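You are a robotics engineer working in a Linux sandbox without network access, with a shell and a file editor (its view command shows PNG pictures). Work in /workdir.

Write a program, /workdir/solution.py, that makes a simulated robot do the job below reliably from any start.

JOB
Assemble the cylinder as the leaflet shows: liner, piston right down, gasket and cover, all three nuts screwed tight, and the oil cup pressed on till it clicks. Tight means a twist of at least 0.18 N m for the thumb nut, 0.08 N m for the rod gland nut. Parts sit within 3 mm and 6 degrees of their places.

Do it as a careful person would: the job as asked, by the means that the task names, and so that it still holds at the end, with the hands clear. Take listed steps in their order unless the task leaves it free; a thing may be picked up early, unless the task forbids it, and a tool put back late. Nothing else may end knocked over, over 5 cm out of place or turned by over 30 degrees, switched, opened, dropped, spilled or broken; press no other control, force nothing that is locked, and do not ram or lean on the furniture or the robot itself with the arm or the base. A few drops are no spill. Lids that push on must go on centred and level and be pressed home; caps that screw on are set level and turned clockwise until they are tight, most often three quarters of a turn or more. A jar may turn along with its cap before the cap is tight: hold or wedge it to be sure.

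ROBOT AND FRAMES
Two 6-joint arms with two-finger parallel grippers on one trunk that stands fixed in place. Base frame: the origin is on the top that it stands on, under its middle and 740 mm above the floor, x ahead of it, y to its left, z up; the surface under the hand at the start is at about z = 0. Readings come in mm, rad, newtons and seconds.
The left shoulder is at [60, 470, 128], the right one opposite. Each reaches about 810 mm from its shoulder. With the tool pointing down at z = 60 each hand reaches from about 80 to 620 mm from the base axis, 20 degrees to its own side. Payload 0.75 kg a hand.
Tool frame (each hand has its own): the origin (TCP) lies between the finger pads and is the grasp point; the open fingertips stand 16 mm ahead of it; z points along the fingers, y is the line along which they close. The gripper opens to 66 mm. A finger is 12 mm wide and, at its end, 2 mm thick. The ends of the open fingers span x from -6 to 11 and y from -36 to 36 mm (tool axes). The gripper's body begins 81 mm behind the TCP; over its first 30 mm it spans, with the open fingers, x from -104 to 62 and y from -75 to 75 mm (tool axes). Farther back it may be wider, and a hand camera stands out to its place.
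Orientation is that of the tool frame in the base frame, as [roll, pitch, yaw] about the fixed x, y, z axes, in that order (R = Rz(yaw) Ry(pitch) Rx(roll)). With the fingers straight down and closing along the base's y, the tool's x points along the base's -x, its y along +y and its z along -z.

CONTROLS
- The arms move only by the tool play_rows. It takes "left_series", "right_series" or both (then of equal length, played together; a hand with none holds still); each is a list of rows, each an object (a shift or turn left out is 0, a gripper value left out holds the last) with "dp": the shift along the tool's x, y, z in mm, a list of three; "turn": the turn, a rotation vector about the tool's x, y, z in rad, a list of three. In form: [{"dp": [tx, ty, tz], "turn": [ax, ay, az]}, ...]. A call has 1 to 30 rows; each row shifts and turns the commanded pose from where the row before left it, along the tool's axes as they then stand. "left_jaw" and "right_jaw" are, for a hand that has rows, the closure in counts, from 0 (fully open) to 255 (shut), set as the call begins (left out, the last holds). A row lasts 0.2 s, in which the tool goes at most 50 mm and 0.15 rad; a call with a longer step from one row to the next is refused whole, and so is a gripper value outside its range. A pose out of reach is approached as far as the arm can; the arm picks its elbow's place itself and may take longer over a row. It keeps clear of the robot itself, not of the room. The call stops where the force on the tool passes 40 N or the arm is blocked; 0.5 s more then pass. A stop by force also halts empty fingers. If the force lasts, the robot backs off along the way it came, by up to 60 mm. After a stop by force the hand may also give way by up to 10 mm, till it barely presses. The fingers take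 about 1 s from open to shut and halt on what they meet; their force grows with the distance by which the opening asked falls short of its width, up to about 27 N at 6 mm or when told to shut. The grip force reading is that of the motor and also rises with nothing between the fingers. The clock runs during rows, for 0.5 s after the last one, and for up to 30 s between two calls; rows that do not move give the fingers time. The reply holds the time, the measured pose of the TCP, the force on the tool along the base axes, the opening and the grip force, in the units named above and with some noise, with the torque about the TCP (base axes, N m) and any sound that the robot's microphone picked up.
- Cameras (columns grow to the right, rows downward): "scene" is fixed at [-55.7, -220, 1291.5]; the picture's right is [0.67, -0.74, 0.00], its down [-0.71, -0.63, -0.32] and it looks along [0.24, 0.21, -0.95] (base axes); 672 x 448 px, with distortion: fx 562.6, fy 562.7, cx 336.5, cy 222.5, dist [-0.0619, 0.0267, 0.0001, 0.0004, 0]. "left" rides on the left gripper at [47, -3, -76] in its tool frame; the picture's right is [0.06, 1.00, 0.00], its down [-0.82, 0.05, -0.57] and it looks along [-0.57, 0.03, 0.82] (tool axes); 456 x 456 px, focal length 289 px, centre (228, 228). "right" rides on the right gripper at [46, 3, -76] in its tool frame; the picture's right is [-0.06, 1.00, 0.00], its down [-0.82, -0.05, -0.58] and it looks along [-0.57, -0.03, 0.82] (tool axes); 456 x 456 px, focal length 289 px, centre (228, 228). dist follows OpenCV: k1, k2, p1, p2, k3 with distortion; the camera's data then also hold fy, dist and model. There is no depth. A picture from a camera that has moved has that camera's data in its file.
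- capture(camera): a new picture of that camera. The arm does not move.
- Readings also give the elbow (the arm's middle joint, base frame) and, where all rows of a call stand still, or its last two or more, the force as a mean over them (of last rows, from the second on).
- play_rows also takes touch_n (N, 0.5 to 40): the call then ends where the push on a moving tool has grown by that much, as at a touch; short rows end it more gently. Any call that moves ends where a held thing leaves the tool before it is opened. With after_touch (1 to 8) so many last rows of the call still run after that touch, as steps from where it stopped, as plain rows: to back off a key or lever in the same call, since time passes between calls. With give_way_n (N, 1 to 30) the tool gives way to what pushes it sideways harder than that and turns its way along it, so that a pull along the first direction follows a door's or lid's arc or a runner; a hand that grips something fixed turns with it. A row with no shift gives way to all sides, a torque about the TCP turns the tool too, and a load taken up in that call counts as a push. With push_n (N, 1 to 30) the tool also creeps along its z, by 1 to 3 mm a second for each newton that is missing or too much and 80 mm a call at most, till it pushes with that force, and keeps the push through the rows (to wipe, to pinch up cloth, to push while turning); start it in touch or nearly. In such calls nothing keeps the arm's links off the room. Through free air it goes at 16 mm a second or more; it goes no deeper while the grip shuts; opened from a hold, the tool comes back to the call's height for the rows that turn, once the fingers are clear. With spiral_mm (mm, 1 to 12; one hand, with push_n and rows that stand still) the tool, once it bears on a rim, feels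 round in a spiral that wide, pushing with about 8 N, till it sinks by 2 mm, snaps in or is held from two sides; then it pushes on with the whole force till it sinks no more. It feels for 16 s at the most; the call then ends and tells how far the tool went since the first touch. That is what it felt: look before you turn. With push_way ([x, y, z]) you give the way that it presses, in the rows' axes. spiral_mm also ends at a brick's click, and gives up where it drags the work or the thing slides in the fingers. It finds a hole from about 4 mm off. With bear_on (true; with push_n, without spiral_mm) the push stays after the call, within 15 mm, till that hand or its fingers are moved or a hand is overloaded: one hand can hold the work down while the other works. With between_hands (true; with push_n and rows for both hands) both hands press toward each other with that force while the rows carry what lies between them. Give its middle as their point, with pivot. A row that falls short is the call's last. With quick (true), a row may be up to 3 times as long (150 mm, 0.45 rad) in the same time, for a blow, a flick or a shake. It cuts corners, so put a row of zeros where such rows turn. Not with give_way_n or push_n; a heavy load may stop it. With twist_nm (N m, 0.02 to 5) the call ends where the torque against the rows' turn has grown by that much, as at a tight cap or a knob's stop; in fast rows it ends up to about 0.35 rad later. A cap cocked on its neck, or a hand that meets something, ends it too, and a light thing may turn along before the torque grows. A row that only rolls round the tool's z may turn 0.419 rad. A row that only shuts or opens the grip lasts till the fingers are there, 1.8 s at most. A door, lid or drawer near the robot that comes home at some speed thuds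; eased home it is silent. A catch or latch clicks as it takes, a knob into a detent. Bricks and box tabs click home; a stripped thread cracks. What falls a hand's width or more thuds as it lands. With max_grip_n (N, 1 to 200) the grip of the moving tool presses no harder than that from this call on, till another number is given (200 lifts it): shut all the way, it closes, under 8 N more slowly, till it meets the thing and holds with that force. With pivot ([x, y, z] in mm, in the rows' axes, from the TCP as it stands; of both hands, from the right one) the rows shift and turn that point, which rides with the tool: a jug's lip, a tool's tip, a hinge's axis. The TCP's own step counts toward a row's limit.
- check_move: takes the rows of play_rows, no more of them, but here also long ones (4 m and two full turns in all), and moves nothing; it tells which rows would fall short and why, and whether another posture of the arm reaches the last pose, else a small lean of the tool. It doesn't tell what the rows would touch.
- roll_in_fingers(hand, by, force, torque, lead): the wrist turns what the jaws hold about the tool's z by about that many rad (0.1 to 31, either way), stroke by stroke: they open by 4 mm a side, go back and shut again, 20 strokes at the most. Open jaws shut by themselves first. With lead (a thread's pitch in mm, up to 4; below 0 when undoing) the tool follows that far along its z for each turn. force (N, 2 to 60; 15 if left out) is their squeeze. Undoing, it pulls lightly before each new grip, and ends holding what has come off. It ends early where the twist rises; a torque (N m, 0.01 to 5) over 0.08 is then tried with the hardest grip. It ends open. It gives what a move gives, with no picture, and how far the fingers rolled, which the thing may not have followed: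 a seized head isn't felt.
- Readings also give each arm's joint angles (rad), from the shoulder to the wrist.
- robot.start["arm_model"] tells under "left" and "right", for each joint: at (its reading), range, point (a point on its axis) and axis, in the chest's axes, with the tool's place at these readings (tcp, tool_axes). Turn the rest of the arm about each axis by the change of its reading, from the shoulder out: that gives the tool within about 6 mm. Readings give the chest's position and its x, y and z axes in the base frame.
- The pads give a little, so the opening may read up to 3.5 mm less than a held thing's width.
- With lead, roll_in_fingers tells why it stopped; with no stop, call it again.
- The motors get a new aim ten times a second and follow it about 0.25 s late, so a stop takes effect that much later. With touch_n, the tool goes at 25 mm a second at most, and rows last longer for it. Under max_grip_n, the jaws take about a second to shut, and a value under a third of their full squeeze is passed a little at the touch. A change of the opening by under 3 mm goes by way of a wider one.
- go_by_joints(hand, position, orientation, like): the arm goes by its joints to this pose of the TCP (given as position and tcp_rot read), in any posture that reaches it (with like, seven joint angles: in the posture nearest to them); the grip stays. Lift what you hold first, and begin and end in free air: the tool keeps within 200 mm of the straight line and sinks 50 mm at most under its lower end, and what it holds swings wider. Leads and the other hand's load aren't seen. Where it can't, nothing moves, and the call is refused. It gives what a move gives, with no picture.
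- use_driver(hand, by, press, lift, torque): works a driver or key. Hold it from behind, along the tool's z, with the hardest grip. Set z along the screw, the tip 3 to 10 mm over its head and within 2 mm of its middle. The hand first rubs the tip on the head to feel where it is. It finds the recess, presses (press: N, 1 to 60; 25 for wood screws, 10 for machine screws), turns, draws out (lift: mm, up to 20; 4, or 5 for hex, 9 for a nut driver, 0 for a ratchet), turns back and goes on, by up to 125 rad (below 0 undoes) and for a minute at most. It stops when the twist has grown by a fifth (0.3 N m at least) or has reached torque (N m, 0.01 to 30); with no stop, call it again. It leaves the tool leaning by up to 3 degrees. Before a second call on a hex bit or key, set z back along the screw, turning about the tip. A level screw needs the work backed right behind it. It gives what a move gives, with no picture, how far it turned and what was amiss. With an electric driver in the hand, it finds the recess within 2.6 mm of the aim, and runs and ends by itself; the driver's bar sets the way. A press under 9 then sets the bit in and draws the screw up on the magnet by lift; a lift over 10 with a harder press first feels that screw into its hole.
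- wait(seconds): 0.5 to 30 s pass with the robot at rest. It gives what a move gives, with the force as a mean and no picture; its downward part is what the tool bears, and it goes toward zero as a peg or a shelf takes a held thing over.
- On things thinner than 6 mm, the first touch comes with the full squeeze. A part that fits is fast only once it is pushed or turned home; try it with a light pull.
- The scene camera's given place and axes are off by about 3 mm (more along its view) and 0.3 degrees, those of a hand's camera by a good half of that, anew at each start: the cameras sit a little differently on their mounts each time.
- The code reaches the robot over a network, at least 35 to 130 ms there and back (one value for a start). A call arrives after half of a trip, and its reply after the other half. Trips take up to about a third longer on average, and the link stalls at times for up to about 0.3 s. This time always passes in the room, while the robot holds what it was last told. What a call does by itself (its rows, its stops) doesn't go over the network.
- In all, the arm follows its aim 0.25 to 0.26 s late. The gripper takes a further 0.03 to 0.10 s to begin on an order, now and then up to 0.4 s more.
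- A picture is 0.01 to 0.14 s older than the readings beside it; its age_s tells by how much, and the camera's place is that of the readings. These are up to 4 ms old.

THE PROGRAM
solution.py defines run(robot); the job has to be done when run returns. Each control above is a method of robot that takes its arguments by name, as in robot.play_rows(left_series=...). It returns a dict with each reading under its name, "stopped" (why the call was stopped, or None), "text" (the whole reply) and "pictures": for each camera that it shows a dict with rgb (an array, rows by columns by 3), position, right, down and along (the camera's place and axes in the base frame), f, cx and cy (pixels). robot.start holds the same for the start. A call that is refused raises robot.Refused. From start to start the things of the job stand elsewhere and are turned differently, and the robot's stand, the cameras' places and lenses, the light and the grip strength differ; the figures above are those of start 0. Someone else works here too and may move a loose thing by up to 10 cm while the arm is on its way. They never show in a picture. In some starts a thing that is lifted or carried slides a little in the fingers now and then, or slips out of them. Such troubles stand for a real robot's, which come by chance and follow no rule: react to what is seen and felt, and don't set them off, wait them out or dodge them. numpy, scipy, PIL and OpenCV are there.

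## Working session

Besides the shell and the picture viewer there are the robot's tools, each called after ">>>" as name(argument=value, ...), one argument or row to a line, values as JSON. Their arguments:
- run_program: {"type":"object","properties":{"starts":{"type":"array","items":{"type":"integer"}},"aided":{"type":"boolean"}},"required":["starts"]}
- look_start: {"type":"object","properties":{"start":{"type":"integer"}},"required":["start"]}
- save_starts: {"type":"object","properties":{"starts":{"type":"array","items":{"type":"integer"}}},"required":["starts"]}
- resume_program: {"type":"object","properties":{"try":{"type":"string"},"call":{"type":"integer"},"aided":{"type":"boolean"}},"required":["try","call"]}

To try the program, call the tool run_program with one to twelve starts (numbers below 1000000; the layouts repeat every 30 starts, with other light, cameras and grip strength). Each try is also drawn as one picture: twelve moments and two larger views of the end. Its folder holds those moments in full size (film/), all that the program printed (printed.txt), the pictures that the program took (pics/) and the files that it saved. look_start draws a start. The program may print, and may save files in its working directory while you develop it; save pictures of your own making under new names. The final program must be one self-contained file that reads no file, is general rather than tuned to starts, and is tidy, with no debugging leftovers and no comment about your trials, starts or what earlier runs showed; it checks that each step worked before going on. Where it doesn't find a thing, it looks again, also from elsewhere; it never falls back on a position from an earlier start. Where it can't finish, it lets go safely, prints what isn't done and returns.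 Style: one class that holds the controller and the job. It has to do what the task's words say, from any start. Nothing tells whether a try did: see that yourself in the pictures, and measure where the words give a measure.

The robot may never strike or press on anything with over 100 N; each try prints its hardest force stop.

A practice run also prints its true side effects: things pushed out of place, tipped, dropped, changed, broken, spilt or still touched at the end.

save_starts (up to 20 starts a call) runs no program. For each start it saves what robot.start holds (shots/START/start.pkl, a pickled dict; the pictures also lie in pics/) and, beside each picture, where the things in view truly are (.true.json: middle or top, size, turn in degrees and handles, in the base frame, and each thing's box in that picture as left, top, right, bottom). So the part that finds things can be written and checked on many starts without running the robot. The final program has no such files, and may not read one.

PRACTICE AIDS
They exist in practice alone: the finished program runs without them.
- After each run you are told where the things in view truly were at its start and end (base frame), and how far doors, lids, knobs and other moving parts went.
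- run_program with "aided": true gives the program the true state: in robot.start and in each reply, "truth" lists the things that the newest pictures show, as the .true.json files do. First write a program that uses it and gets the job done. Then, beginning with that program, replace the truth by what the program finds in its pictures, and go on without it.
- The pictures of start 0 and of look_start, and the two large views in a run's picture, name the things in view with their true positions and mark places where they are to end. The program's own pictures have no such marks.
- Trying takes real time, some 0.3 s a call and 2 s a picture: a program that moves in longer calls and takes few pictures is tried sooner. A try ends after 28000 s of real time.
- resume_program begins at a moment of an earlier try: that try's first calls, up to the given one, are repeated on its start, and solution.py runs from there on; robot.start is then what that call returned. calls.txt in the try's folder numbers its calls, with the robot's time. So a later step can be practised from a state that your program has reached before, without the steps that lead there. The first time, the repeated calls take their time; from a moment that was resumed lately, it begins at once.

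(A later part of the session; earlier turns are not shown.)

```bash
cd /workdir && cat src/a_geometry.py src/b_shapes.py
```

```text
"""Assembles the model engine cylinder: liner, piston, gasket, cover, three nuts and oil cup.

Every thing is found by fitting its outline to the edges in the pictures. The casting and its
board serve as a gauge, against which each arm's readings are corrected as the work goes on.
Lengths are in mm, angles in rad; a pose is a 4 x 4 matrix, a twist is a shift and a turn.
"""
import itertools
from types import SimpleNamespace as Record

import cv2
import numpy as np
from scipy.spatial import ConvexHull
from scipy.spatial.transform import Rotation

X, Y, Z = np.eye(3)
DEG = np.pi / 180


# ---------------------------------------------------------------------------- poses

def unit(v):
    v = np.asarray(v, float)
    return v / np.maximum(np.linalg.norm(v, axis=-1, keepdims=True), 1e-12)


def shift(by):
    by = np.asarray(by, float)
    pose = np.tile(np.eye(4), by.shape[:-1] + (1, 1))
    pose[..., :3, 3] = by
    return pose


def turn(vector):
    vector = np.asarray(vector, float)
    pose = shift(np.zeros_like(vector))
    matrices = Rotation.from_rotvec(vector.reshape(-1, 3)).as_matrix()
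    pose[..., :3, :3] = matrices.reshape(vector.shape + (3,))
    return pose


def about(axis, angle):
    return turn(np.multiply.outer(angle, axis))


def along(axis, length):
    return shift(np.multiply.outer(length, axis))


def inverse(pose):
    return np.linalg.inv(pose)


def carry(pose, points):
    """The points (n x 3), given in the pose's frame, in the outer frame."""
    return np.asarray(points, float) @ np.swapaxes(pose[..., :3, :3], -1, -2) + pose[..., None, :3, 3]


def twist(start, end):
    """The shift and the turn, both in the outer frame's axes, that lead from start to end."""
    relative = end[..., :3, :3] @ np.swapaxes(start[..., :3, :3], -1, -2)
    vector = Rotation.from_matrix(relative.reshape(-1, 3, 3)).as_rotvec()
    return np.concatenate([end[..., :3, 3] - start[..., :3, 3], vector.reshape(relative.shape[:-1])], -1)


def twisted(pose, by):
    moved = turn(by[..., 3:]) @ pose
    moved[..., :3, 3] = pose[:3, 3] + by[..., :3]
    return moved


def swing(start, end):
    """The shortest turn that takes one direction into another."""
    axis = np.cross(start, end)
    if np.linalg.norm(axis) < 1e-9:
        axis = np.cross(start, X if abs(start[0]) < 0.9 else Y)
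    return about(unit(axis), np.arccos(np.clip(np.dot(start, end), -1, 1)))


def tilt(pose):
    return np.arccos(np.clip(pose[..., 2, 2], -1, 1))


def stiffness(spreads, pose=np.eye(4)):
    """The information matrix of a twist with these spreads along and about the pose's axes."""
    axes = np.kron(np.eye(2), pose[:3, :3])
    return axes @ np.diag(np.asarray(spreads, float) ** -2) @ axes.T


DOWN = about(Y, np.pi)


# ---------------------------------------------------------------------------- shapes
# A shape has edge points (place, tangent and the normal of the face that must be in view), round
# flanks whose outline depends on the eye, and convex solids (planes) that hide and obstruct.

def piece(edges=(), flanks=(), corners=None):
    solids = [] if corners is None else [np.unique(ConvexHull(corners).equations.round(5), axis=0)]
    return Record(edges=list(edges), flanks=list(flanks), solids=solids,
                  corners=[] if corners is None else [np.asarray(corners, float)])


def shape(*pieces):
    corners = np.vstack([c for p in pieces for c in p.corners])
    return Record(edges=np.vstack([e for p in pieces for e in p.edges] or [np.zeros((0, 9))]),
                  flanks=[f for p in pieces for f in p.flanks],
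                  solids=[s for p in pieces for s in p.solids],
                  corners=corners, low=corners.min(0), high=corners.max(0))


def edge(points, tangents, normal=(0, 0, 0)):
    return np.hstack(np.broadcast_arrays(points, unit(tangents), np.asarray(normal, float)))


def line(start, end, count, normal=(0, 0, 0)):
    return edge(np.linspace(start, end, count + 2)[1:-1], np.subtract(end, start), normal)


def arc(radius, z, angles, at=(0, 0), normal=(0, 0, 0)):
    out = np.c_[np.cos(angles), np.sin(angles), 0 * angles]
    return edge(radius * out + [*at, z], np.cross(Z, out), normal)


def ring(radius, z, at=(0, 0), normal=(0, 0, 0)):
    count = int(np.clip(2.2 * radius, 8, 36))
    return arc(radius, z, np.arange(count) * 2 * np.pi / count, at, normal)


def hole(radius, z, at=(0, 0), facing=1):
    return piece([ring(radius, z, at, facing * Z)])


def cone(r0, z0, r1, z1, at=(0, 0), rims=(True, True), flank=None):
    ends = ((r0, z0), (r1, z1))
    count = int((z1 - z0) / 3.5) if flank is None else flank
    corners = np.vstack([arc(r, z, np.arange(16) * np.pi / 8, at)[:, :3] for r, z in ends])
    return piece([ring(r, z, at) for (r, z), shown in zip(ends, rims) if shown],
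                 [(r0, z0, r1, z1, np.array(at, float), count)] if count else [], corners)


def box(x0, x1, y0, y1, z0, z1, pitch=8, uprights=0, rims=(True, True)):
    plan = [(x0, y0), (x1, y0), (x1, y1), (x0, y1)]
    edges = [line((*a, z), (*b, z), int(np.linalg.norm(np.subtract(a, b)) / pitch))
             for a, b in zip(plan, plan[1:] + plan[:1]) for z, shown in zip((z0, z1), rims) if shown]
    edges += [line((*a, z0), (*a, z1), uprights) for a in plan if uprights]
    return piece(edges, corners=[(*a, z) for a in plan for z in (z0, z1)])


def lozenge(z0, z1, rims=(True, True), waist=28.0, ear=12.0, span=40.0):
    """The outline that flange, gasket and cover share, long along y."""
    side = np.arcsin((waist - ear) / span)
    levels = []
    for z in (z0, z1):
        half = [arc(waist, z, np.linspace(-side, side, 6)),
                arc(ear, z, np.linspace(side, np.pi - side, 7), (0, span))]
        half += [line(half[0][-1, :3] * [s, 1, 1], half[1][0, :3] * [s, 1, 1], 7) for s in (1, -1)]
        half = np.vstack(half)
        levels.append(np.vstack([half, half * np.tile([-1, -1, 1], 3)]))
    return piece([level for level, shown in zip(levels, rims) if shown], corners=np.vstack(levels)[:, :3])


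STUDS = ((0, 40), (0, -40))
NIPPLE = (-42.8, 0)
BOARD_TOP = 9.0
BOARD = shape(box(-95, 125, -320.2, 320.2, -BOARD_TOP, 0, pitch=11, rims=(False, True)))
PEDESTAL = shape(box(-60, -20, 205, 285, 0, 12, rims=(False, False)))
CASTING = shape(
    box(-57.7, 57.7, -61.6, 61.6, 0, 9.9, pitch=7),
    *[cone(4.95, 9.9, 4.95, 14.9, (x, y), (False, True), 0) for x in (-46, 46) for y in (-50, 50)],
    cone(33, 9.9, 33, 14, flank=0),
    cone(26.8, 14, 26.8, 62.5, rims=(False, False), flank=8),
    lozenge(62.5, 70.1), hole(20.55, 70.1),
    *[cone(2.65, 70.1, 2.65, 87.2, at) for at in STUDS],
    box(-53.2, -15, -21.3, 21.3, 9.9, 47.3, pitch=6, uprights=4),
    cone(3.4, 47.3, 3.4, 56.9, NIPPLE))
POST = shape(cone(48, 0, 48, 25, rims=(False, False), flank=0),
             cone(28, 0, 28, 700, rims=(False, False), flank=0))

LINER = shape(cone(18.85, 0, 18.85, 55.5), hole(16.4, 55.5), hole(16.4, 0, facing=-1))
PISTON = shape(cone(14.9, 0, 14.9, 14.2), cone(4, 14.2, 4, 97, rims=(True, False)),
               cone(4, 97, 3, 99.5, rims=(False, True)))
GASKET = shape(lozenge(0, 2), *[hole(r, z, at, facing) for z, facing in ((0, -1), (2, 1))
                                for r, at in ((16, (0, 0)), (3.4, STUDS[0]), (3.4, STUDS[1]))])
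COVER = shape(lozenge(0, 6.7), cone(10.8, 6.7, 10.8, 17.05), cone(7.75, 17.05, 7.75, 24.8), hole(4.3, 24.8),
              *[hole(3.35, z, at, facing) for at in STUDS for z, facing in ((0, -1), (6.7, 1))])
THUMB_NUT = shape(cone(7.9, 0, 7.9, 12.2, rims=(True, False)), cone(12.7, 12.2, 12.7, 25, flank=5),
                  hole(3.2, 25), hole(3.2, 0, facing=-1))
GLAND_NUT = shape(cone(12.1, 0, 12.1, 14.9, flank=5), hole(4.3, 14.9), hole(8.2, 0, facing=-1))
OIL_CUP = shape(cone(6.8, 0, 6.8, 8.8, rims=(True, False), flank=4),
                cone(6.8, 8.8, 9.4, 12.6, rims=(False, True), flank=2),
                cone(9.4, 12.6, 9.4, 26, rims=(False, False), flank=5),
                cone(9.96, 26, 9.96, 28.8, rims=(False, True)),
                cone(9.96, 28.8, 3, 31, rims=(False, False)))

# Sections of a finger: depth along the tool's z, its extent in x, and its thickness.
FINGER = np.array([(16, -2.5, 7.4, 1.7), (-20, -14.2, 15.4, 15.7), (-40, -20.7, 21.8, 20.2),
                   (-62, -28, 22, 24)])
FINGERTIP = FINGER[0, 0]
FULL_GAP = 66.0


def finger_edges(gap):
    """The fingers' edges that their own camera sees against the scene."""
    lines = [((-2.5, 0, 16), (-20.7, 5, -40), 30), ((-2.5, 0, 16), (7.4, 0, 16), 8),
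             ((7.4, 1.66, 16), (15.4, 15.7, -20), 24)]
    edges = [line((a[0], s * (gap / 2 + a[1]), a[2]), (b[0], s * (gap / 2 + b[1]), b[2]), count)
             for s in (1, -1) for a, b, count in lines]
    return shape(Record(edges=edges, flanks=[], solids=[], corners=[e[:, :3] for e in edges]))


def finger_blocks(gap):
    """The corners of the convex blocks that the fingers and their slides fill."""
    blade = [(x, y, z) for z, far, near, thick in FINGER for x in (far, near) for y in (0, thick)]
    slide = [(x, y, z) for x in (-28, 22.5) for y in (10, 150) for z in (-62, -37)]
    return [(np.array(block) + Y * gap / 2) * [1, s, 1] for block in (blade, slide) for s in (1, -1)]


def hand_spheres(gap):
    """Spheres (x, y, z, radius) in the tool frame that cover fingers, gripper and cameras."""
    spheres = []
    for z in (16, 11, 5, -2, -10, -20, -32, -46):
        far, near, thick = (np.interp(-z, -FINGER[:, 0], FINGER[:, k]) for k in (1, 2, 3))
        spheres += [(x, s * (gap / 2 + y), z, 0) for s in (1, -1) for y in (0, thick)
                    for x in np.linspace(far, near, 3 if z > 0 else 4)]
    spheres += [(0, s * (gap / 2 + 14), -64, 24) for s in (1, -1)]
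    spheres += [(x, y, -99, 19) for x in (-14, 14) for y in (-58, -29, 0, 29, 58)]
    spheres += [(x, y, -101, 21) for x in (-86, -54) for y in (-10, 10)]
    spheres += [(48, 0, -88, 19), (-60, 0, -135, 35), (0, 0, -135, 45), (0, 0, -170, 42), (0, 0, -205, 45)]
    return np.array(spheres, float)


def depth_outside(form, pose, points):
    """How far the points lie outside the shape; a lower bound, and below 0 inside."""
    local = carry(inverse(pose), points)
    distance = np.maximum(form.low - local, local - form.high).max(1)
    near = distance < 60
    distance[near] = np.maximum(distance[near], np.min(
        [(local[near] @ s[:, :3].T + s[:, 3]).max(1) for s in form.solids], axis=0))
    return distance


def hidden(form, points, eye):
    """Which of the points the shape hides from the eye, all in the shape's frame."""
    result = np.zeros(len(points), bool)
    for solid in form.solids:
        room = -0.3 - solid[:, 3] - points @ solid[:, :3].T
        rate = (eye - points) @ solid[:, :3].T
        meets = room / np.where(rate == 0, 1e-12, rate)
        result |= (np.where(rate < 0, meets, 0).max(1).clip(0) < np.where(rate >= 0, meets, 1).min(1).clip(None, 1))
    return result


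def outline(form, eye):
    """The points and tangents of the shape's edges that show from the eye."""
    edges = [form.edges]
    for r0, z0, r1, z1, at, count in form.flanks:
        toward, slope = eye[:2] - at, (r1 - r0) / (z1 - z0)
        cosine = (r0 + slope * (eye[2] - z0)) / max(np.hypot(*toward), 1e-6)
        if abs(cosine) < 1:
            for angle in np.arctan2(toward[1], toward[0]) + np.arccos(cosine) * np.array([1, -1]):
                out = np.array([np.cos(angle), np.sin(angle)])
                edges.append(line((*(at + r0 * out), z0), (*(at + r1 * out), z1), count))
    edges = np.vstack(edges)
    edges = edges[((eye - edges[:, :3]) * edges[:, 6:]).sum(1) >= 0]
    edges = edges[~hidden(form, edges[:, :3], eye)]
    return edges[:, :3], edges[:, 3:6]
```

```bash
cd /workdir && cat src/c_vision.py src/d_kinematics.py src/e_parts.py
```

```text
# ---------------------------------------------------------------------------- pictures

def make_view(picture):
    pose = shift(picture["position"])
    u, _, v = np.linalg.svd(np.c_[picture["right"], picture["down"], picture["along"]])
    pose[:3, :3] = u @ v
    distorted = picture.get("dist") is not None
    tones = np.sqrt(picture["rgb"].astype(np.float32) + 10) * 16
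    return Record(rgb=picture["rgb"], image=cv2.GaussianBlur(tones, (0, 0), 0.7), pose=pose, focal=picture["f"],
                  centre=np.array([picture["cx"], picture["cy"]]) - (0 if distorted else 0.5),
                  dist=picture["dist"][:2] if distorted else (0, 0),
                  free=np.ones(tones.shape[:2], bool), blockers=[])


def pixels(view, points):
    """Where points in the camera's frame show in the picture."""
    flat = points[..., :2] / np.maximum(points[..., 2:], 1e-3)
    square = np.minimum((flat * flat).sum(-1, keepdims=True), 1)
    return flat * (1 + view.dist[0] * square + view.dist[1] * square ** 2) * view.focal + view.centre


def project(view, points):
    return pixels(view, carry(inverse(view.pose), points))


def is_free(view, spots, border=1):
    height, width = view.free.shape
    inside = ((spots > border) & (spots < [width - 1 - border, height - 1 - border])).all(-1)
    index = np.where(inside[..., None], spots, 0).round().astype(int)
    return inside & view.free[index[..., 1], index[..., 0]]


def visible_edges(view, form, pose, blockers=()):
    """The outline points that can show: their places, pixels and normals in the picture."""
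    eye = view.pose[:3, 3]
    points, tangents = outline(form, carry(inverse(pose), [eye])[0])
    local = inverse(view.pose) @ pose
    seen = carry(local, points)
    spots = pixels(view, seen)
    ahead = unit(pixels(view, carry(local, points + 0.05 * tangents)) - spots)
    points = carry(pose, points)
    shown = (seen[:, 2] > 15) & is_free(view, spots, 3)
    for other, where in [*view.blockers, *blockers]:
        into = inverse(where)
        shown[shown] = ~hidden(other, carry(into, points[shown]), carry(into, [eye])[0])
    return points[shown], spots[shown], ahead[shown, ::-1] * [1, -1]


def edge_candidates(view, spots, normals, reach):
    """The offsets and strengths of the four strongest edges along each normal."""
    steps = np.arange(-reach - 1, reach + 1.01, 0.5)
    grid = spots[:, None] + steps[:, None] * normals[:, None]
    aside = (normals[:, ::-1] * [1, -1])[:, None]
    tones = sum(cv2.remap(view.image, (grid + k * aside).astype(np.float32), None, cv2.INTER_LINEAR,
                          borderMode=cv2.BORDER_REPLICATE) for k in (-1.5, 0, 1.5))
    slope = np.linalg.norm(tones[:, 4:] - tones[:, :-4], axis=2) / 6 * is_free(view, grid[:, 2:-2])
    before, here, after = slope[:, :-2], slope[:, 1:-1], slope[:, 2:]
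    strength = np.where((here > before) & (here >= after) & (before > 0) & (after > 0), here, 0)
    offset = steps[3:-3] + 0.25 * np.clip((before - after) / np.minimum(before - 2 * here + after, -1e-6), -2, 2)
    best = np.argsort(-strength, 1)[:, :4]
    return np.take_along_axis(offset, best, 1), np.take_along_axis(strength, best, 1)


def associate(offsets, strengths, expected, spread):
    """Each point's likely edge offset, and how much it is trusted (0 to 1)."""
    weights = strengths ** 2 / (strengths ** 2 + 36) * np.sqrt(strengths / 6)
    weights = weights * np.exp(-0.5 * ((offsets - expected[:, None]) / spread) ** 2)
    total = weights.sum(1)
    return (weights * offsets).sum(1) / (total + 1e-9), total / (total + 0.15)


def fit(views, forms, pose, prior, reaches=(5, 3, 2.5), blockers=(), anchor=None):
    """Moves the shapes, which share a pose, onto the pictures' edges; the prior ties it to the anchor."""
    anchor = pose if anchor is None else anchor
    for reach in reaches:
        rows = []
        for view, form in itertools.product(views, forms):
            points, spots, normals = visible_edges(view, form, pose, [
                *blockers, *((other, pose) for other in forms if other is not form)])
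            if len(points):
                seen = carry(inverse(view.pose), points)
                pull = view.focal / seen[:, 2:] * np.c_[normals, -(normals * seen[:, :2]).sum(1) / seen[:, 2]]
                pull = pull @ view.pose[:3, :3].T
                rows.append(np.hstack([pull, np.cross(points - pose[:3, 3], pull),
                                       *edge_candidates(view, spots, normals, reach)]))
        if sum(map(len, rows)) < 8:
            return Record(pose=pose, score=0.0, count=0, information=np.zeros((6, 6)))
        rates, offsets, strengths = np.split(np.vstack(rows), [6, 10], 1)
        step, back = np.zeros(6), prior @ twist(pose, anchor)
        for spread in np.geomspace(reach / 1.5, max(reach / 6, 0.7), 6):
            target, trust = associate(offsets, strengths, rates @ step, spread)
            weighted = rates.T * trust / max(spread, 1) ** 2
            step = np.linalg.solve(weighted @ rates + prior, weighted @ target + back)
        pose = twisted(pose, step)
    trust = associate(offsets, strengths, rates @ step, 0.7)[1]
    return Record(pose=pose, score=trust.mean(), count=len(trust), information=rates.T * trust @ rates)


def edge_maps(view, blur=1.0):
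    """For eight directions of the normal, how well each pixel looks like such an edge."""
    smooth = cv2.GaussianBlur(view.image, (0, 0), 1.0)
    dx, dy = cv2.Sobel(smooth, -1, 1, 0) / 8, cv2.Sobel(smooth, -1, 0, 1) / 8
    size = np.sqrt((dx ** 2 + dy ** 2).sum(2))
    maps = []
    for angle in np.arange(8) * np.pi / 8:
        across = np.linalg.norm(dx * np.cos(angle) + dy * np.sin(angle), axis=2)
        value = np.where(view.free, (across / (size + 1.5)) ** 4 * size / (size + 3), 0.15)
        maps.append(cv2.GaussianBlur(value.astype(np.float32), (0, 0), blur))
    return np.array(maps)


def direction_bins(normals):
    return np.round(np.arctan2(normals[..., 1], normals[..., 0]) * 8 / np.pi).astype(int) % 8


def slide_search(view, form, pose, reach):
    """The pose, swung about the camera, at which the outline best covers the picture's edges."""
    _, spots, normals = visible_edges(view, form, pose)
    if len(spots) < 8:
        return pose
    maps = np.pad(edge_maps(view), ((0, 0), (reach, reach), (reach, reach)), constant_values=0.15)
    size = 2 * reach + 1
    scores = sum(maps[k, v:v + size, u:u + size]
                 for (u, v), k in zip(spots.round().astype(int), direction_bins(normals)))
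    by = np.array(np.unravel_index(scores.argmax(), scores.shape))[::-1] - reach
    start, end = (unit([*(spots.mean(0) + d - view.centre) / view.focal, 1]) for d in (0, by))
    return view.pose @ swing(start, end) @ inverse(view.pose) @ pose


# ---------------------------------------------------------------------------- arm kinematics

JOINTS = [0, 1, 3, 4, 5, 6]
# What sets the true tool off from the read one: joint offsets, sag of shoulder and elbow, two link
# lengths, shift and lean of the arm's foot, shift and turn of the hand. These are their spreads.
ERROR_SPREADS = np.r_[[DEG] * 3, [3 * DEG] * 3, [0.7 * DEG] * 2, 2, 2, 7, 7, 3, [0.3 * DEG] * 2, [1.2] * 3, [0.3 * DEG] * 3]


def forward(arm, joints, lengths=None):
    """The tool's pose and the elbow's place at these joint readings."""
    upper, fore = arm.lengths[:2] if lengths is None else np.moveaxis(lengths, -1, 0)
    waist, shoulder, elbow, roll, pitch, spin = np.moveaxis(joints * arm.senses, -1, 0)
    at_elbow = shift(arm.shoulder) @ about(Z, waist) @ about(Y, shoulder + arm.bend) @ along(Z, upper)
    at_wrist = at_elbow @ about(Y, elbow - arm.bend) @ along(Z, fore) @ about(Z, roll)
    return at_wrist @ about(Y, pitch) @ about(Z, spin) @ along(Z, arm.lengths[2]), at_elbow[..., :3, 3]


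def backward(arm, pose):
    """The joint readings for a read pose; the arm is stretched toward one out of its reach."""
    upper, fore, hand = arm.lengths
    wrist = pose[..., :3, 3] - hand * pose[..., :3, 2] - arm.shoulder
    span = np.linalg.norm(wrist, axis=-1)
    fold = np.arccos(np.clip((span ** 2 - upper ** 2 - fore ** 2) / (2 * upper * fore), -1, 1))
    waist = np.arctan2(wrist[..., 1], wrist[..., 0])
    lean = np.arccos(wrist[..., 2] / span) - np.arctan2(fore * np.sin(fold), upper + fore * np.cos(fold))
    rest = about(Y, -lean - fold) @ about(Z, -waist) @ pose
    return arm.senses * np.stack([
        waist, lean - arm.bend, fold + arm.bend, np.arctan2(rest[..., 1, 2], rest[..., 0, 2]),
        tilt(rest), np.arctan2(rest[..., 2, 1], -rest[..., 2, 0])], -1)


def stretch(arm, joints):
    """How far out the wrist is, in units of half a metre; the shoulder's load goes with it."""
    return (arm.lengths[0] * np.sin(joints[..., 1:2] + arm.bend)
            + arm.lengths[1] * np.sin(joints[..., 1:2] + joints[..., 2:3])) / 500


def lead(arm, joints, slack):
    """How far the aims lie from the joints; slack runs from -1 to 1 across each joint's dead band."""
    return slack * dead_band(arm, joints) - stretch(arm, joints) * [0, 0.5 * DEG, 0, 0, 0, 0]


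def dead_band(arm, joints):
    """The half widths of the joints' friction, taken on the small side so as never to overshoot."""
    return (np.array([0.07, 0.05, 0.18, 0.06, 0.09, 0.07]) + stretch(arm, joints) * [0, 0.58, 0, 0, 0, 0]) * DEG


def true_pose(arm, joints, errors=None):
    """Where the tool truly is at these joint readings."""
    errors = arm.errors if errors is None else errors
    bent = joints + errors[..., :6]
    bent[..., 1:3] += errors[..., 6:8] * (stretch(arm, joints) - 1)
    tool = forward(arm, bent, arm.lengths[:2] + errors[..., 8:10])[0]
    foot = shift(arm.shoulder + errors[..., 10:13]) @ turn(errors[..., 13:15] @ [X, Y]) @ shift(-arm.shoulder)
    return foot @ tool @ shift(errors[..., 15:18]) @ turn(errors[..., 18:21])


def solve(arm, pose):
    """The joint readings at which the tool truly has this pose."""
    joints = backward(arm, pose) - arm.errors[:6]
    for _ in range(4):
        ideal = forward(arm, joints + arm.errors[:6])[0]
        joints = backward(arm, pose @ inverse(true_pose(arm, joints)) @ ideal) - arm.errors[:6]
    return joints


def leeway(arm, joints):
    """The angle left to the nearest joint limit, stretched elbow or straight wrist."""
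    fold = joints[..., 2] - arm.bend + min(arm.errors[2], 0)
    limits = np.minimum(joints - arm.ranges[:, 0], arm.ranges[:, 1] - joints).min(-1)
    return np.minimum(limits - 0.08, np.minimum(fold - 0.27, joints[..., 4] - 0.3))


def calibrate(arm, rig):
    """Fits the arm's errors to its sightings of the rig, most closely to those in the latest posture."""
    joints = np.array([s.joints for s in arm.sightings])
    seen = np.array([s.seen for s in arm.sightings])
    apart = np.linalg.norm((joints - joints[-1]) * [3, 3, 2, 1, 1, 0.5], axis=1)
    age = np.arange(len(joints))[::-1]
    slack = 0.04 + 0.3 * np.tanh(apart) + 0.1 * np.tanh(age / 3)
    whiten = np.array([np.linalg.inv(np.linalg.cholesky(s.scatter + np.diag([k ** 2] * 3 + [(k / 200) ** 2] * 3)))
                       for s, k in zip(arm.sightings, slack)])
    probes = np.vstack([np.zeros(len(ERROR_SPREADS)), np.diag(ERROR_SPREADS) * 1e-3])
    for round_ in range(5):
        misses = twist(rig, true_pose(arm, joints, (arm.errors + probes)[:, None]) @ arm.mount @ seen)
        misses = np.einsum("nij,knj->kni", whiten, misses)
        trust = 1 / np.sqrt(1 + (misses[0] ** 2).sum(1) / 25 * (round_ > 1))
        misses = (misses * trust[:, None]).reshape(len(probes), -1)
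        rates = (misses[1:] - misses[0]) / 1e-3
        normal = rates @ rates.T + np.eye(len(rates))
        arm.errors = arm.errors - ERROR_SPREADS * np.linalg.solve(
            normal, rates @ misses[0] + arm.errors / ERROR_SPREADS)
    arm.doubts = (np.linalg.cholesky(np.linalg.inv(normal)) * ERROR_SPREADS[:, None]).T


# ---------------------------------------------------------------------------- the parts

def part(name, form, seat, entry, width, grip, bite, release=0.0, round_=True, leans=(0, 10, 20, 30, 40)):
    """seat: its place on the casting; entry: the height at which it begins to go in; width, grip: the
    span and height at which it is held, bite: how far the fingertips reach past that; release: how far
    above its seat the fingers must let go; leans: the tool's angles to its axis for fitting it."""
    return Record(name=name, form=form, seat=np.array(seat, float), entry=entry, width=width, grip=grip, bite=bite,
                  release=release, round=round_, screws="nut" in name, leans=np.array(leans) * DEG, pose=None, fitted=False)


def parts_list():
    return [part("liner", LINER, (0, 0, 14), 70.1, 37.7, 49, 7, release=19),
            part("piston", PISTON, (0, 0, 14), 70.1, 8, 88, 8),
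            part("gasket", GASKET, (0, 0, 70.1), 87.2, 56, 1, 4.5, release=7, round_=False),
            part("cover", COVER, (0, 0, 72.1), 113.5, 56, 4.5, 2.7, round_=False),
            part("thumb nut", THUMB_NUT, (*STUDS[0], 78.8), 87.2, 25.4, 19, 6, leans=[0]),
            part("thumb nut", THUMB_NUT, (*STUDS[1], 78.8), 87.2, 25.4, 19, 6, leans=[0]),
            part("gland nut", GLAND_NUT, (0, 0, 89.2), 113.5, 24.2, 9, 6, leans=[0]),
            part("oil cup", OIL_CUP, (*NIPPLE, 47.3), 56.9, 19.5, 22, 7, leans=(0, 10, 20))]


def grasps(item, lean, yaws):
    """Tool poses in the part's frame: leaning from its axis, with the fingers closing across it."""
    leaning = about(Y, -lean) @ DOWN
    corners = [(FINGER[k, side], 0, FINGER[k, 0]) for k, side in ((1, 1), (0, 1), (0, 2), (1, 2))]
    rim = carry(leaning, np.vstack([np.linspace(a, b, 80) for a, b in zip(corners, corners[1:])]))
    level = rim[:, 2].min() + item.bite
    touching = rim[rim[:, 2] <= level, 0]
    middle = 0 if item.screws and lean == 0 else (touching.min() + touching.max()) / 2
    return about(Z, np.add(yaws, np.pi / 2)) @ shift([-middle, 0, item.grip - level]) @ leaning


def jaw_counts(gap):
    return int(np.clip(round(255 * (1 - gap / FULL_GAP)), 0, 255))
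```

```bash
cd /workdir && cat src/f_class.py
```

```text
class CylinderAssembly:
    """The controller of both arms and the job."""

    def __init__(self, robot):
        self.robot = robot
        self.parts = parts_list()
        self.rig = None
        self.leaflet = None
        self.random = np.random.default_rng(0)
        self.arms = [self.make_arm(side, robot.start) for side in ("left", "right")]
        self.note(robot.start)
        for arm in self.arms:
            self.find_mount(arm, robot.start["pictures"][arm.side])

    # ------------------------------------------------------------------------ moving

    @staticmethod
    def make_arm(side, start):
        model = start["arm_model"][side]
        points = np.array([*np.array(model["point"])[[1, 3, 5]], model["tcp"]])
        upper = points[1] - points[0]
        sense = np.sign(model["axis"][0][2])
        return Record(side=side, shoulder=points[0] + start["chest position"],
                      lengths=np.linalg.norm(np.diff(points, axis=0), axis=1),
                      bend=np.arctan2(upper @ np.cross(model["axis"][1], Z), upper[2]) - model["at"][1],
                      senses=np.array([sense, 1, 1, sense, 1, sense]), ranges=np.array(model["range"])[JOINTS],
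                      errors=np.zeros(len(ERROR_SPREADS)), doubts=np.diag(ERROR_SPREADS), sightings=[],
                      slack=np.zeros(6), held=None, grip=None)

    def note(self, reply):
        """Takes over the readings of a reply."""
        for arm in self.arms:
            pose = shift(reply[f"{arm.side}_position"])
            pose[:3, :3] = Rotation.from_euler("xyz", reply[f"{arm.side}_tcp_rot"]).as_matrix()
            arm.joints = backward(arm, pose)
            arm.gap = reply[f"{arm.side}_finger_gap"]
            arm.force = np.array(reply[f"{arm.side}_force"])
        return reply

    @staticmethod
    def tool(arm):
        return true_pose(arm, arm.joints)

    def follow(self, arm, path, gap=None, rest=1, **options):
        """Plays a path of joint readings, leading each joint by its friction; tells why it stopped."""
        if gap is not None:
            options[f"{arm.side}_jaw"] = jaw_counts(gap)
        for first in range(0, len(path), 30 - rest):
            points = np.vstack([arm.joints, path[first:first + 30 - rest]])
            bands, slacks = dead_band(arm, points), [arm.slack]
            for step, band in zip(np.diff(points, axis=0), bands[1:]):
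                slacks.append(np.clip(slacks[-1] + step * [1, 8, 4, 1, 1, 1] / band, -1, 1))
            poses = forward(arm, points + lead(arm, points, np.array(slacks)))[0]
            rows = [{"dp": step[:3].tolist(), "turn": step[3:].tolist()}
                    for step in twist(np.eye(4), inverse(poses[:-1]) @ poses[1:])]
            reply = self.note(self.robot.play_rows(
                **{f"{arm.side}_series": rows + [{"dp": [0, 0, 0]}] * rest}, **options))
            moved = arm.joints - points[0]
            if reply["stopped"] or "out of reach" in reply["text"]:
                arm.slack = np.zeros(6)
                return reply["stopped"] or "out of reach"
            arm.slack = np.clip(slacks[-1] + (points[-1] - arm.joints) / bands[-1], -1, 1)
            sliding = (abs(moved) > 0.15 * DEG) & (slacks[-1] * (points[-1] - points[-2]) > 0)
            arm.slack[sliding] = np.sign(slacks[-1][sliding])
        return None

    def glide(self, arm, pose, pace=12.0, **options):
        """Moves the tool along a straight line, by about pace mm a row."""
        start = self.tool(arm)
        by = twist(start, pose)
        count = int(np.ceil(max(np.linalg.norm(by[:3]) / pace, np.linalg.norm(by[3:]) / 0.08, 1)))
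        path = solve(arm, twisted(start, np.outer(np.arange(1, count + 1) / count, by)))
        return self.follow(arm, path, **options)

    def steer(self, arm, frame, by, **options):
        """Makes a small twist of a frame fixed in the tool, sparing a joint that would have to reverse."""
        here = self.tool(arm) @ frame
        weights = 1 / np.array([0.3, 0.3, 1.2, 0.5 * DEG, 0.5 * DEG, 0.3 * DEG])
        rates = twist(here, true_pose(arm, arm.joints + 1e-5 * np.eye(6)) @ frame) * weights / 1e-5
        choices = []
        for spared in ((), (1,), (2,)):
            step, used = np.zeros(6), np.setdiff1d(range(6), spared)
            step[used] = np.linalg.lstsq(rates[used].T, by * weights, rcond=None)[0]
            crossing = abs(np.sign(step) - arm.slack) * (step != 0) * dead_band(arm, arm.joints)
            doubt = np.minimum(0.4 * crossing, 3 * abs(step))[1:3, None] * rates[1:3]
            choices.append((((step @ rates - by * weights) ** 2).sum() + (doubt ** 2).sum(), step))
        step = min(choices, key=lambda choice: choice[0])[1]
        count = int(np.linalg.norm(by[:3]) / 4) + 1
        return self.follow(arm, arm.joints + np.outer(np.arange(1, count + 1) / count, step), rest=0, **options)

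    def set_gap(self, arm, gap, **options):
        self.note(self.robot.play_rows(**{f"{arm.side}_series": [{"dp": [0, 0, 0]}] * 2,
                                          f"{arm.side}_jaw": jaw_counts(gap)}, **options))

    def fixtures(self):
        fixed = [(POST, np.eye(4))]
        if self.rig is not None:
            fixed += [(form, self.rig) for form in (BOARD, PEDESTAL, CASTING)]
        if self.leaflet is not None:
            fixed.append((LEAFLET, self.leaflet))
        return fixed

    def standing(self, but=None):
        """The shapes and poses of the parts that are known and not in a hand."""
        return [(item.form, item.pose) for item in self.parts
                if item.pose is not None and item is not but and all(arm.held is not item for arm in self.arms)]

    def clearance(self, arm, joints, gap, load=None, but=None):
        """The least distance of hand, forearm and load (a shape and its pose in the tool) from anything."""
        tools = true_pose(arm, joints)
        spheres = hand_spheres(gap)
        if load is not None:
            spheres = np.vstack([spheres, np.pad(carry(load[1], load[0].corners[::2]), ((0, 0), (0, 1)))])
        points = carry(tools, spheres[:, :3])
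        forearm = np.linspace(points[:, len(hand_spheres(gap)) - 1], forward(arm, joints)[1], 5, axis=1)[:, 1:]
        points = np.concatenate([points, forearm], 1)
        radii = np.r_[spheres[:, 3], [45] * 4]
        flat = points.reshape(-1, 3)
        distance = flat[:, 2].copy()
        for form, pose in self.fixtures() + self.standing(but):
            distance = np.minimum(distance, depth_outside(form, pose, flat))
        return (distance.reshape(len(joints), -1) - radii).min(1)

    def travel(self, arm, goal, gap=None):
        """Takes the arm to these joint readings on the shortest way found that is clear."""
        load = (arm.held.form, arm.grip) if arm.held else None
        width = arm.gap if gap is None else max(gap, arm.gap)
        ends = np.array([arm.joints, goal])
        needed = np.minimum(self.clearance(arm, ends, width, load) - 1.5, 22)
        routes = [ends]
        for spread in np.geomspace(0.05, 0.6, 150):
            stops = np.sort(self.random.uniform(0.05, 0.95, self.random.integers(1, 3)))[:, None]
            noise = self.random.normal([0, -0.8, 0.2, 0, 0, 0], [0.5, 0.6, 0.8, 0.3, 0.8, 0.3], (len(stops), 6))
            routes.append(np.vstack([ends[0], ends[0] + stops * (ends[1] - ends[0]) + spread * noise, ends[1]]))
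        for route in sorted(routes, key=lambda r: np.linalg.norm(np.diff(r, axis=0) * [6, 6, 4, 2, 2, 1], axis=1).sum()):
            if (leeway(arm, route[1:-1]) < 0).any():
                continue
            fine = np.vstack([np.linspace(a, b, 41)[1:] for a, b in zip(route, route[1:])])
            poses = forward(arm, np.vstack([ends[:1], fine]))[0]
            steps = twist(poses[:-1], poses[1:])
            lengths = np.maximum(np.linalg.norm(steps[:, :3], axis=1), 290 * np.linalg.norm(steps[:, 3:], axis=1))
            gone = np.r_[0, np.cumsum(lengths + 1e-6)]

            def at(marks):
                return np.stack([np.interp(marks, gone, column) for column in np.vstack([ends[:1], fine]).T], 1)

            marks = np.linspace(0, gone[-1], int(gone[-1] / 12) + 2)
            wanted = np.minimum(np.minimum(needed[0] + 0.12 * marks, needed[1] + 0.12 * marks[::-1]), 22)
            if (self.clearance(arm, at(marks), width, load) >= wanted).all():
                count = int(gone[-1] / 32) + 1
                speeds = np.r_[0.4, np.ones(count), 0.6, 0.25] if count > 1 else np.ones(2)
                return self.follow(arm, at(np.cumsum(speeds) / speeds.sum() * gone[-1]), gap)
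        return "no clear way"

    # ------------------------------------------------------------------------ looking

    def find_mount(self, arm, picture):
        """Finds where the hand's camera sits from where the fingers show in its picture."""
        view = make_view(picture)
        arm.read_mount = view.pose = inverse(forward(arm, arm.joints)[0]) @ view.pose
        fingers = fit([view], [finger_edges(arm.gap)], np.eye(4), stiffness([5] * 3 + [1e-4] * 3), (12, 6, 3, 2))
        arm.mount = inverse(fingers.pose) @ view.pose

    def look(self, arm):
        """A picture from the hand, which also serves to correct the arm's readings."""
        view = make_view(self.robot.capture(camera=arm.side)["pictures"][arm.side])
        joints = backward(arm, view.pose @ inverse(arm.read_mount))
        arm.slack = np.clip(arm.slack + (arm.joints - joints) / dead_band(arm, joints), -1, 1)
        arm.joints = joints
        view.pose = arm.mount
        covered = np.zeros(view.free.shape, np.uint8)
        for block in finger_blocks(arm.gap):
            cv2.fillConvexPoly(covered, cv2.convexHull(project(view, block).round().astype(np.int32)), 1)
        view.free = cv2.dilate(covered, np.ones((5, 5))) == 0
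        view.pose = self.tool(arm) @ arm.mount
        if self.rig is not None:
            self.gauge(arm, view)
        return view

    def gauge(self, arm, view):
        doubts = twist(self.rig, true_pose(arm, arm.joints, arm.errors + arm.doubts) @ arm.mount
                       @ inverse(view.pose) @ self.rig)
        prior = np.linalg.inv(4 * doubts.T @ doubts + np.diag([0.6 ** 2] * 3 + [0.003 ** 2] * 3))
        blockers = self.standing() + ([(arm.held.form, self.tool(arm) @ arm.grip)] if arm.held else [])
        start, reaches = self.rig, (6, 4, 2.5) if len(arm.sightings) > 3 else (12, 8, 5, 3, 2.5)
        if not arm.sightings:
            start = fit([view], [CASTING], slide_search(view, CASTING, start, 60), prior, (10, 6)).pose
        found = fit([view], [CASTING, BOARD], start, prior, reaches, blockers, anchor=self.rig)
        view.gauge = found
        if found.score > 0.55 and found.count > (30 if arm.sightings else 200):
            arm.sightings.append(Record(joints=arm.joints, seen=inverse(view.pose) @ found.pose, scatter=np.linalg.inv(
                found.information / 3 + stiffness([100] * 3 + [1] * 3))))
            calibrate(arm, self.rig)
            view.pose = self.tool(arm) @ arm.mount

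    def see_grip(self, arm, view):
        """Measures how the held part sits in the fingers; tells how well it was seen."""
        item = arm.held
        close = Record(**{**vars(view), "pose": arm.mount, "free": np.ones_like(view.free), "blockers": [
            (shape(*(piece(corners=block) for block in finger_blocks(arm.gap))), np.eye(4))]})
        held_at = along(Z, item.grip)
        spreads = [2, 0.3, 2, 0.6 * DEG, 3 * DEG, 1.5 * DEG]
        into = np.eye(6)
        into[:3, 3:] = -np.cross(arm.grip[:3, :3] @ held_at[:3, 3], np.eye(3)).T
        found = fit([close], [item.form], arm.grip, into.T @ stiffness(spreads) @ into, (8, 5, 3, 2.5))
        return found

    # ------------------------------------------------------------------------ planning

    def strain(self, arm, poses, gap, load=None, but=None, room=1.5):
        """A cost for each series of tool poses (... x n x 4 x 4), infinite if it cannot be taken."""
        joints = solve(arm, poses.reshape(-1, 4, 4)).reshape(-1, poses.shape[-3], 6)
        free = leeway(arm, joints).min(1)
        free[abs(np.diff(joints, axis=1)).max((1, 2), initial=0) > 1.2] = -1
        cost = np.full(len(joints), np.inf)
        if (free > 0).any():
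            able = joints[free > 0]
            clear = self.clearance(arm, able.reshape(-1, 6), gap, load, but).reshape(len(able), -1).min(1)
            cost[free > 0] = np.where(clear > room, 3 * np.exp(-free[free > 0] / 0.12) + 2 * np.exp(-clear / 4)
                                      + 0.15 * (able[:, 0, [3, 5]] ** 2).sum(1), np.inf)
        return cost.reshape(poses.shape[:-3])

    def pick_poses(self, item, lean):
        """The tool poses from which a part may be taken at this lean, and the grips they give."""
        yaws = np.arange(36) * 10 * DEG if item.round else np.array([0, np.pi])
        return item.pose @ grasps(item, lean, yaws)

    def best_pick(self, arm, item, lean):
        tools = self.pick_poses(item, lean)
        ways = np.stack([tools @ along(Z, -back) for back in (0, 20, STAND_OFF)] + [along(Z, LIFT) @ tools], 1)
        cost = self.strain(arm, ways, open_gap(item), but=item)
        return cost.min(), tools[cost.argmin()]

    def best_put(self, arm, item, place, grip, heights):
        """The cost and the part's pose for putting it at a place, turned as suits the arm best."""
        yaws = np.arange(36) * 10 * DEG if item.round else np.array([0, np.pi])
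        poses = place @ about(Z, yaws)
        tools = poses @ inverse(grip)
        ways = np.stack([along(Z, height) @ tools for height in heights], 1)
        cost = self.strain(arm, ways, min(item.width + 8, FULL_GAP), but=item, room=0.5)
        return cost.min(), poses[cost.argmin()]

    def viewpoint(self, arm, point, distance, steep=45 * DEG, unlike=(), yaw=None):
        """Joint readings from which the hand's camera sees a point, if possible from a new side."""
        yaws, leans = (grid.ravel() for grid in np.meshgrid(np.arange(24) * 15 * DEG, np.arange(-25, 40, 12) * DEG))
        aim = arm.mount[:3, 3] + distance * np.array([-0.5, 0, 0.866])
        tools = shift(point) @ about(Z, yaws) @ about(Y, -leans) @ DOWN @ shift(-aim)
        cost = self.strain(arm, tools[:, None], FULL_GAP, room=20) + 2 * (leans + 30 * DEG - steep) ** 2
        eyes = (tools @ arm.mount)[:, :3, 3]
        for eye in unlike:
            cost += 3 * np.exp(-np.linalg.norm(unit(eyes - point) - unit(eye - point), axis=1) / 0.4)
        if yaw is not None: cost += 5 * (1 - np.cos(yaws - yaw))
        return solve(arm, tools[cost.argmin()]) if cost.min() < np.inf else None

    def park(self, arm):
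        side = np.sign(arm.shoulder[1])
        return self.travel(arm, backward(arm, shift(arm.shoulder + [200, -side * 40, 100])
                                         @ about(Z, -side * 0.4) @ DOWN), FULL_GAP)

    def seat(self, item):
        return self.rig @ shift(item.seat)

    def fit_heights(self, item):
        return item.release, (item.release + item.entry - item.seat[2]) / 2 + 5, item.entry - item.seat[2] + HOVER

    def plan_direct(self, item):
        plans = []
        for arm, lean in itertools.product(self.arms, item.leans):
            grip = inverse(grasps(item, lean, 0))
            put = self.best_put(arm, item, self.seat(item), grip, self.fit_heights(item))[0]
            if put < np.inf:
                pick, tool = self.best_pick(arm, item, lean)
                plans.append(Record(cost=pick + 2 * put + 1.5 * lean, arm=arm, tool=tool, lean=lean))
        return min(plans, key=lambda plan: plan.cost, default=Record(cost=np.inf))


STAND_OFF = 55.0
LIFT = 35.0
HOVER = 22.0


def open_gap(item):
    return min(item.width + 22, FULL_GAP)


# The leaflet's frame lies under the middle of its lower edge; the sheet leans back along x.
LEAFLET = shape(piece([line((0, -210, 0), (0, 210, 0), 40), line((134, -210, 265), (134, 210, 265), 40),
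                       *[line((0, y, 0), (134, y, 265), 30) for y in (-210, 210)]],
                      corners=[(x, y, z) for y in (-210, 210) for x, z in ((0, 0), (134, 265), (193, 0))]))
```

```bash
cd /workdir && cat e10.py dev.py
```

```text
from dev import *
class J(CylinderAssembly):
    n=0
    def note(s,r):
        s.reply=r;return super().note(r)
    def say(s,arm,tag,target=None):
        print('%6.1f %-10s'%(s.reply['time'],tag),tw(twist(target,s.tool(arm))) if target is not None else '','F',arm.force,'gap',arm.gap,s.reply[arm.side+'_gripper_force'],(s.reply['stopped'] or '')[:60])
    def snap(s,arm,tag,items=None,crop=None):
        v=s.look(arm);s.n+=1
        its=[(a.held.form,s.tool(a)@a.grip) for a in s.arms if a.held]+[(CASTING,s.rig)]+s.standing()
        cv2.imwrite(f'd{s.n:02d}.png',draw(v,its,2,crop,text=tag));pickle.dump(v,open(f'v{s.n:02d}.pkl','wb'))
        print('   look',s.n,tag,'score %.2f n %d'%(v.gauge.score,v.gauge.count),tw(twist(s.rig,v.gauge.pose)));return v
    def calib(s,arm,k=4):
        eyes=[]
        for i in range(k):
            q=s.viewpoint(arm,s.rig[:3,3]+[0,0,40],260 if i==0 else 200,unlike=eyes);print(s.travel(arm,q,66))
            eyes.append(s.snap(arm,'cal').pose[:3,3])
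        print(arm.errors[:8]/DEG,arm.errors[8:13],arm.errors[15:18])
    def home(s,arm,frame,goal,end,tol,n=16,tag='',up=Z):
        """feedback descent of frame to goal+end"""
        for k in range(n):
            e=twist(s.tool(arm)@frame,goal);h=-e[:3]@up;lat=e[:3]+h*up
            print('      %s h %.1f'%(tag,h),lat[:2],e[3:]/DEG,'F',arm.force,arm.slack[1:3])
            if h<end+.8 and np.linalg.norm(lat)<tol and abs(e[5])<tol/40: return True
            st=np.clip((h-end)*.4+.4,-2,7) if h>end else (h-end)*.5
            s.steer(arm,frame,np.r_[.7*lat-st*up,.6*e[3:]])
        return False
    def take(s,arm,it,lean):
        c,tool=s.best_pick(arm,it,lean);rel=inverse(it.pose)@tool
        print(it.name,c,s.travel(arm,solve(arm,tool@along(Z,-STAND_OFF)),66));s.say(arm,'stand',tool@along(Z,-STAND_OFF));v=s.snap(arm,'pre')
        f=fit([v],[it.form],it.pose,stiffness([5,5,.4,.005,.005,.1]),(12,6,3,2.5));print('   part %.2f'%f.score,f.count,tw(twist(it.pose,f.pose)));it.pose=f.pose
        tool=it.pose@rel
        s.glide(arm,tool@along(Z,-22),gap=open_gap(it));s.say(arm,'near',tool@along(Z,-22))
        s.home(arm,along(Z,10),tool@along(Z,10),0,.8,up=-tool[:3,2]);s.say(arm,'settled',tool)
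        s.set_gap(arm,0);s.say(arm,'shut',tool);arm.held=it;arm.grip=inverse(s.tool(arm))@it.pose
        s.glide(arm,along(Z,LIFT)@tool,6);s.say(arm,'lift',along(Z,LIFT)@tool)
    def grip(s,arm,tag):
        v=s.snap(arm,tag);f=s.see_grip(arm,v);print('   grip %.2f'%f.score,f.count,tw(twist(arm.grip,f.pose)),np.sqrt(np.diag(np.linalg.inv(f.information+stiffness([5,5,5,.1,.1,.1]))))[:3]);arm.grip=f.pose
    def put(s,arm,it,obs):
        hs=s.fit_heights(it);c,pose=s.best_put(arm,it,s.seat(it),arm.grip,hs)
        T=lambda h:along(Z,h)@pose@inverse(arm.grip)
        print('put',c,s.travel(arm,solve(arm,T(hs[2]))));s.say(arm,'hover',T(hs[2]));s.grip(arm,'hover')
        e=hs[2]-HOVER
        s.home(arm,arm.grip,along(Z,e)@pose,8,1.5);s.grip(arm,'e+8')
        if it.name in('gasket','cover'): 
            v=s.snap(obs,'obs',crop=(pose[:3,3]+Z*e,110));f=fit([v],[it.form],s.tool(arm)@arm.grip,stiffness([1,1,1,.03,.03,.03]));print('   obs sees %.2f'%f.score,tw(twist(s.tool(arm)@arm.grip,f.pose)))
        s.home(arm,arm.grip,along(Z,e)@pose,1.8,.4)
        base=arm.force[2]
        for k in range(40):
            d=twist(s.tool(arm)@arm.grip,pose);h=-d[2]
            print('      in h %.1f'%h,d[:2],d[3:]/DEG,'F',arm.force)
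            if (h<hs[0]+.5 and hs[0]) or arm.force[2]>base+7 or h<-3: break
            st=3 if k==0 else 2 if (h>e-5 or h<hs[0]+6 or (it.name=='cover' and h<19)) else 5
            s.steer(arm,arm.grip,np.r_[.3*d[:2],-st,.3*d[3:]])
        s.grip(arm,'down')
        if it.screws:
            for k in range(3):
                r=s.note(robot_[0].roll_in_fingers(hand=arm.side,by=8,force=15,torque=.25 if 'thumb' in it.name else .12,lead=1.5));print(r['text'][r['text'].find('chest axes'):][60:],r['stopped']);s.say(arm,'rolled',T(0))
                v=s.snap(arm,'rolled');f=fit([v],[it.form],along(Z,2)@pose,stiffness([1,1,4,.02,.02,.01]),(10,5,3));print('   nut %.2f'%f.score,tw(twist(pose,f.pose)))
                if 'tight' in r['text'] or 'twist' in r['text']: break
        if it.name=='oil cup':
            for p in(8,15,25):
                r=s.note(robot_[0].play_rows(**{arm.side+'_series':[{'dp':[0,0,0]}]*8},push_n=p));print(r['text'][r['text'].find('chest axes'):][60:],[k for k in r if 'left' not in k and 'right' not in k]);s.say(arm,'press',T(0))
                if 'click' in r['text']: break
        s.set_gap(arm,min(66,it.width+8));s.say(arm,'open');arm.held=None;it.pose=pose
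        s.glide(arm,along(Z,25)@s.tool(arm),5);s.glide(arm,s.tool(arm)@along(Z,-25),gap=66);v=s.snap(arm,'after')
        f=fit([v],[it.form],pose,stiffness([1,1,4,.02,.02,.01]),(10,5,3),s.standing(it)+[(CASTING,s.rig)]);print('   placed %.2f'%f.score,f.count,tw(twist(pose,f.pose)))
robot_=[]
def run(robot):
    robot_.append(robot);j=J(robot);load_truth(j,saved_truth(0));L,R=j.arms
    print(j.park(R));j.calib(L,3);j.park(L);j.calib(R,3)
    print(j.travel(R,j.viewpoint(R,j.rig[:3,3]+[0,0,75],290,steep=70*DEG,yaw=60*DEG)))
    for it,lean in zip(j.parts[:4],(10,10,20,20)):
        j.take(L,it,lean*DEG);j.put(L,it,R)
    j.park(L)
    for it in j.parts[4:]:
        j.take(R,it,0);j.put(R,it,L)
import sys,pickle,time,json
sys.path.insert(0,'/workdir')
from core import *
import core
np.set_printoptions(precision=2,suppress=True,linewidth=170)
NAMES={'cylinder liner':'liner','piston':'piston','cover gasket':'gasket','cylinder cover':'cover','thumb nut':'thumb nut','rod gland nut':'gland nut','oil cup':'oil cup'}
def draw(view,items,scale=2,crop=None,flip=True,text=''):
    im=cv2.resize(view.rgb[...,::-1],None,fx=scale,fy=scale,interpolation=cv2.INTER_CUBIC)
    for k,(form,pose) in enumerate(items):
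        for u in visible_edges(view,form,pose,[it for j,it in enumerate(items) if j!=k])[1]:
            cv2.circle(im,tuple(((u+.5)*scale*16-8).astype(int)),11,(0,255,0) if k else (255,0,255),-1,cv2.LINE_AA,4)
    if crop is not None:
        c=(np.clip(project(view,[crop[0]])[0],crop[1],np.array(view.free.shape[::-1])-crop[1])*scale).astype(int);r=int(crop[1]*scale);im=im[c[1]-r:c[1]+r,c[0]-r:c[0]+r]
    im=im[::-1,::-1].copy() if flip else im
    cv2.putText(im,text,(3,14),0,0.5,(0,255,255),1);return im
def tw(x): return '[%s | %s]'%(' '.join('%.2f'%v for v in x[:3]),' '.join('%.2f'%v for v in x[3:]/DEG))
def load_truth(job,things):
    nuts=0
    for t in things:
        c=np.array(t['centre'])
        if t['name']=='cylinder casting': job.rig=shift([c[0],c[1],9])
        elif t['name']=='leaflet': job.leaflet=shift([c[0],c[1],0])@about(Z,(t['yaw']+90)*DEG)@along(X,-96.5)
        elif t['name'] in NAMES:
            its=[p for p in job.parts if p.name==NAMES[t['name']]];it=its[0]
            if len(its)>1: it=its[nuts];nuts+=1
            it.pose=shift([c[0],c[1],t['foot_top_z'][0]])@about(Z,(t['yaw']+90)*DEG)
def saved_truth(n):
    out={}
    for cam in('scene','left','right'):
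        for f in __import__('glob').glob(f'/workdir/shots/{n%30}/pics/*{cam}.true.json'):
            for t in json.load(open(f))['things']: out[(t['name'],tuple(t['centre']))]=t
    return list(out.values())
```

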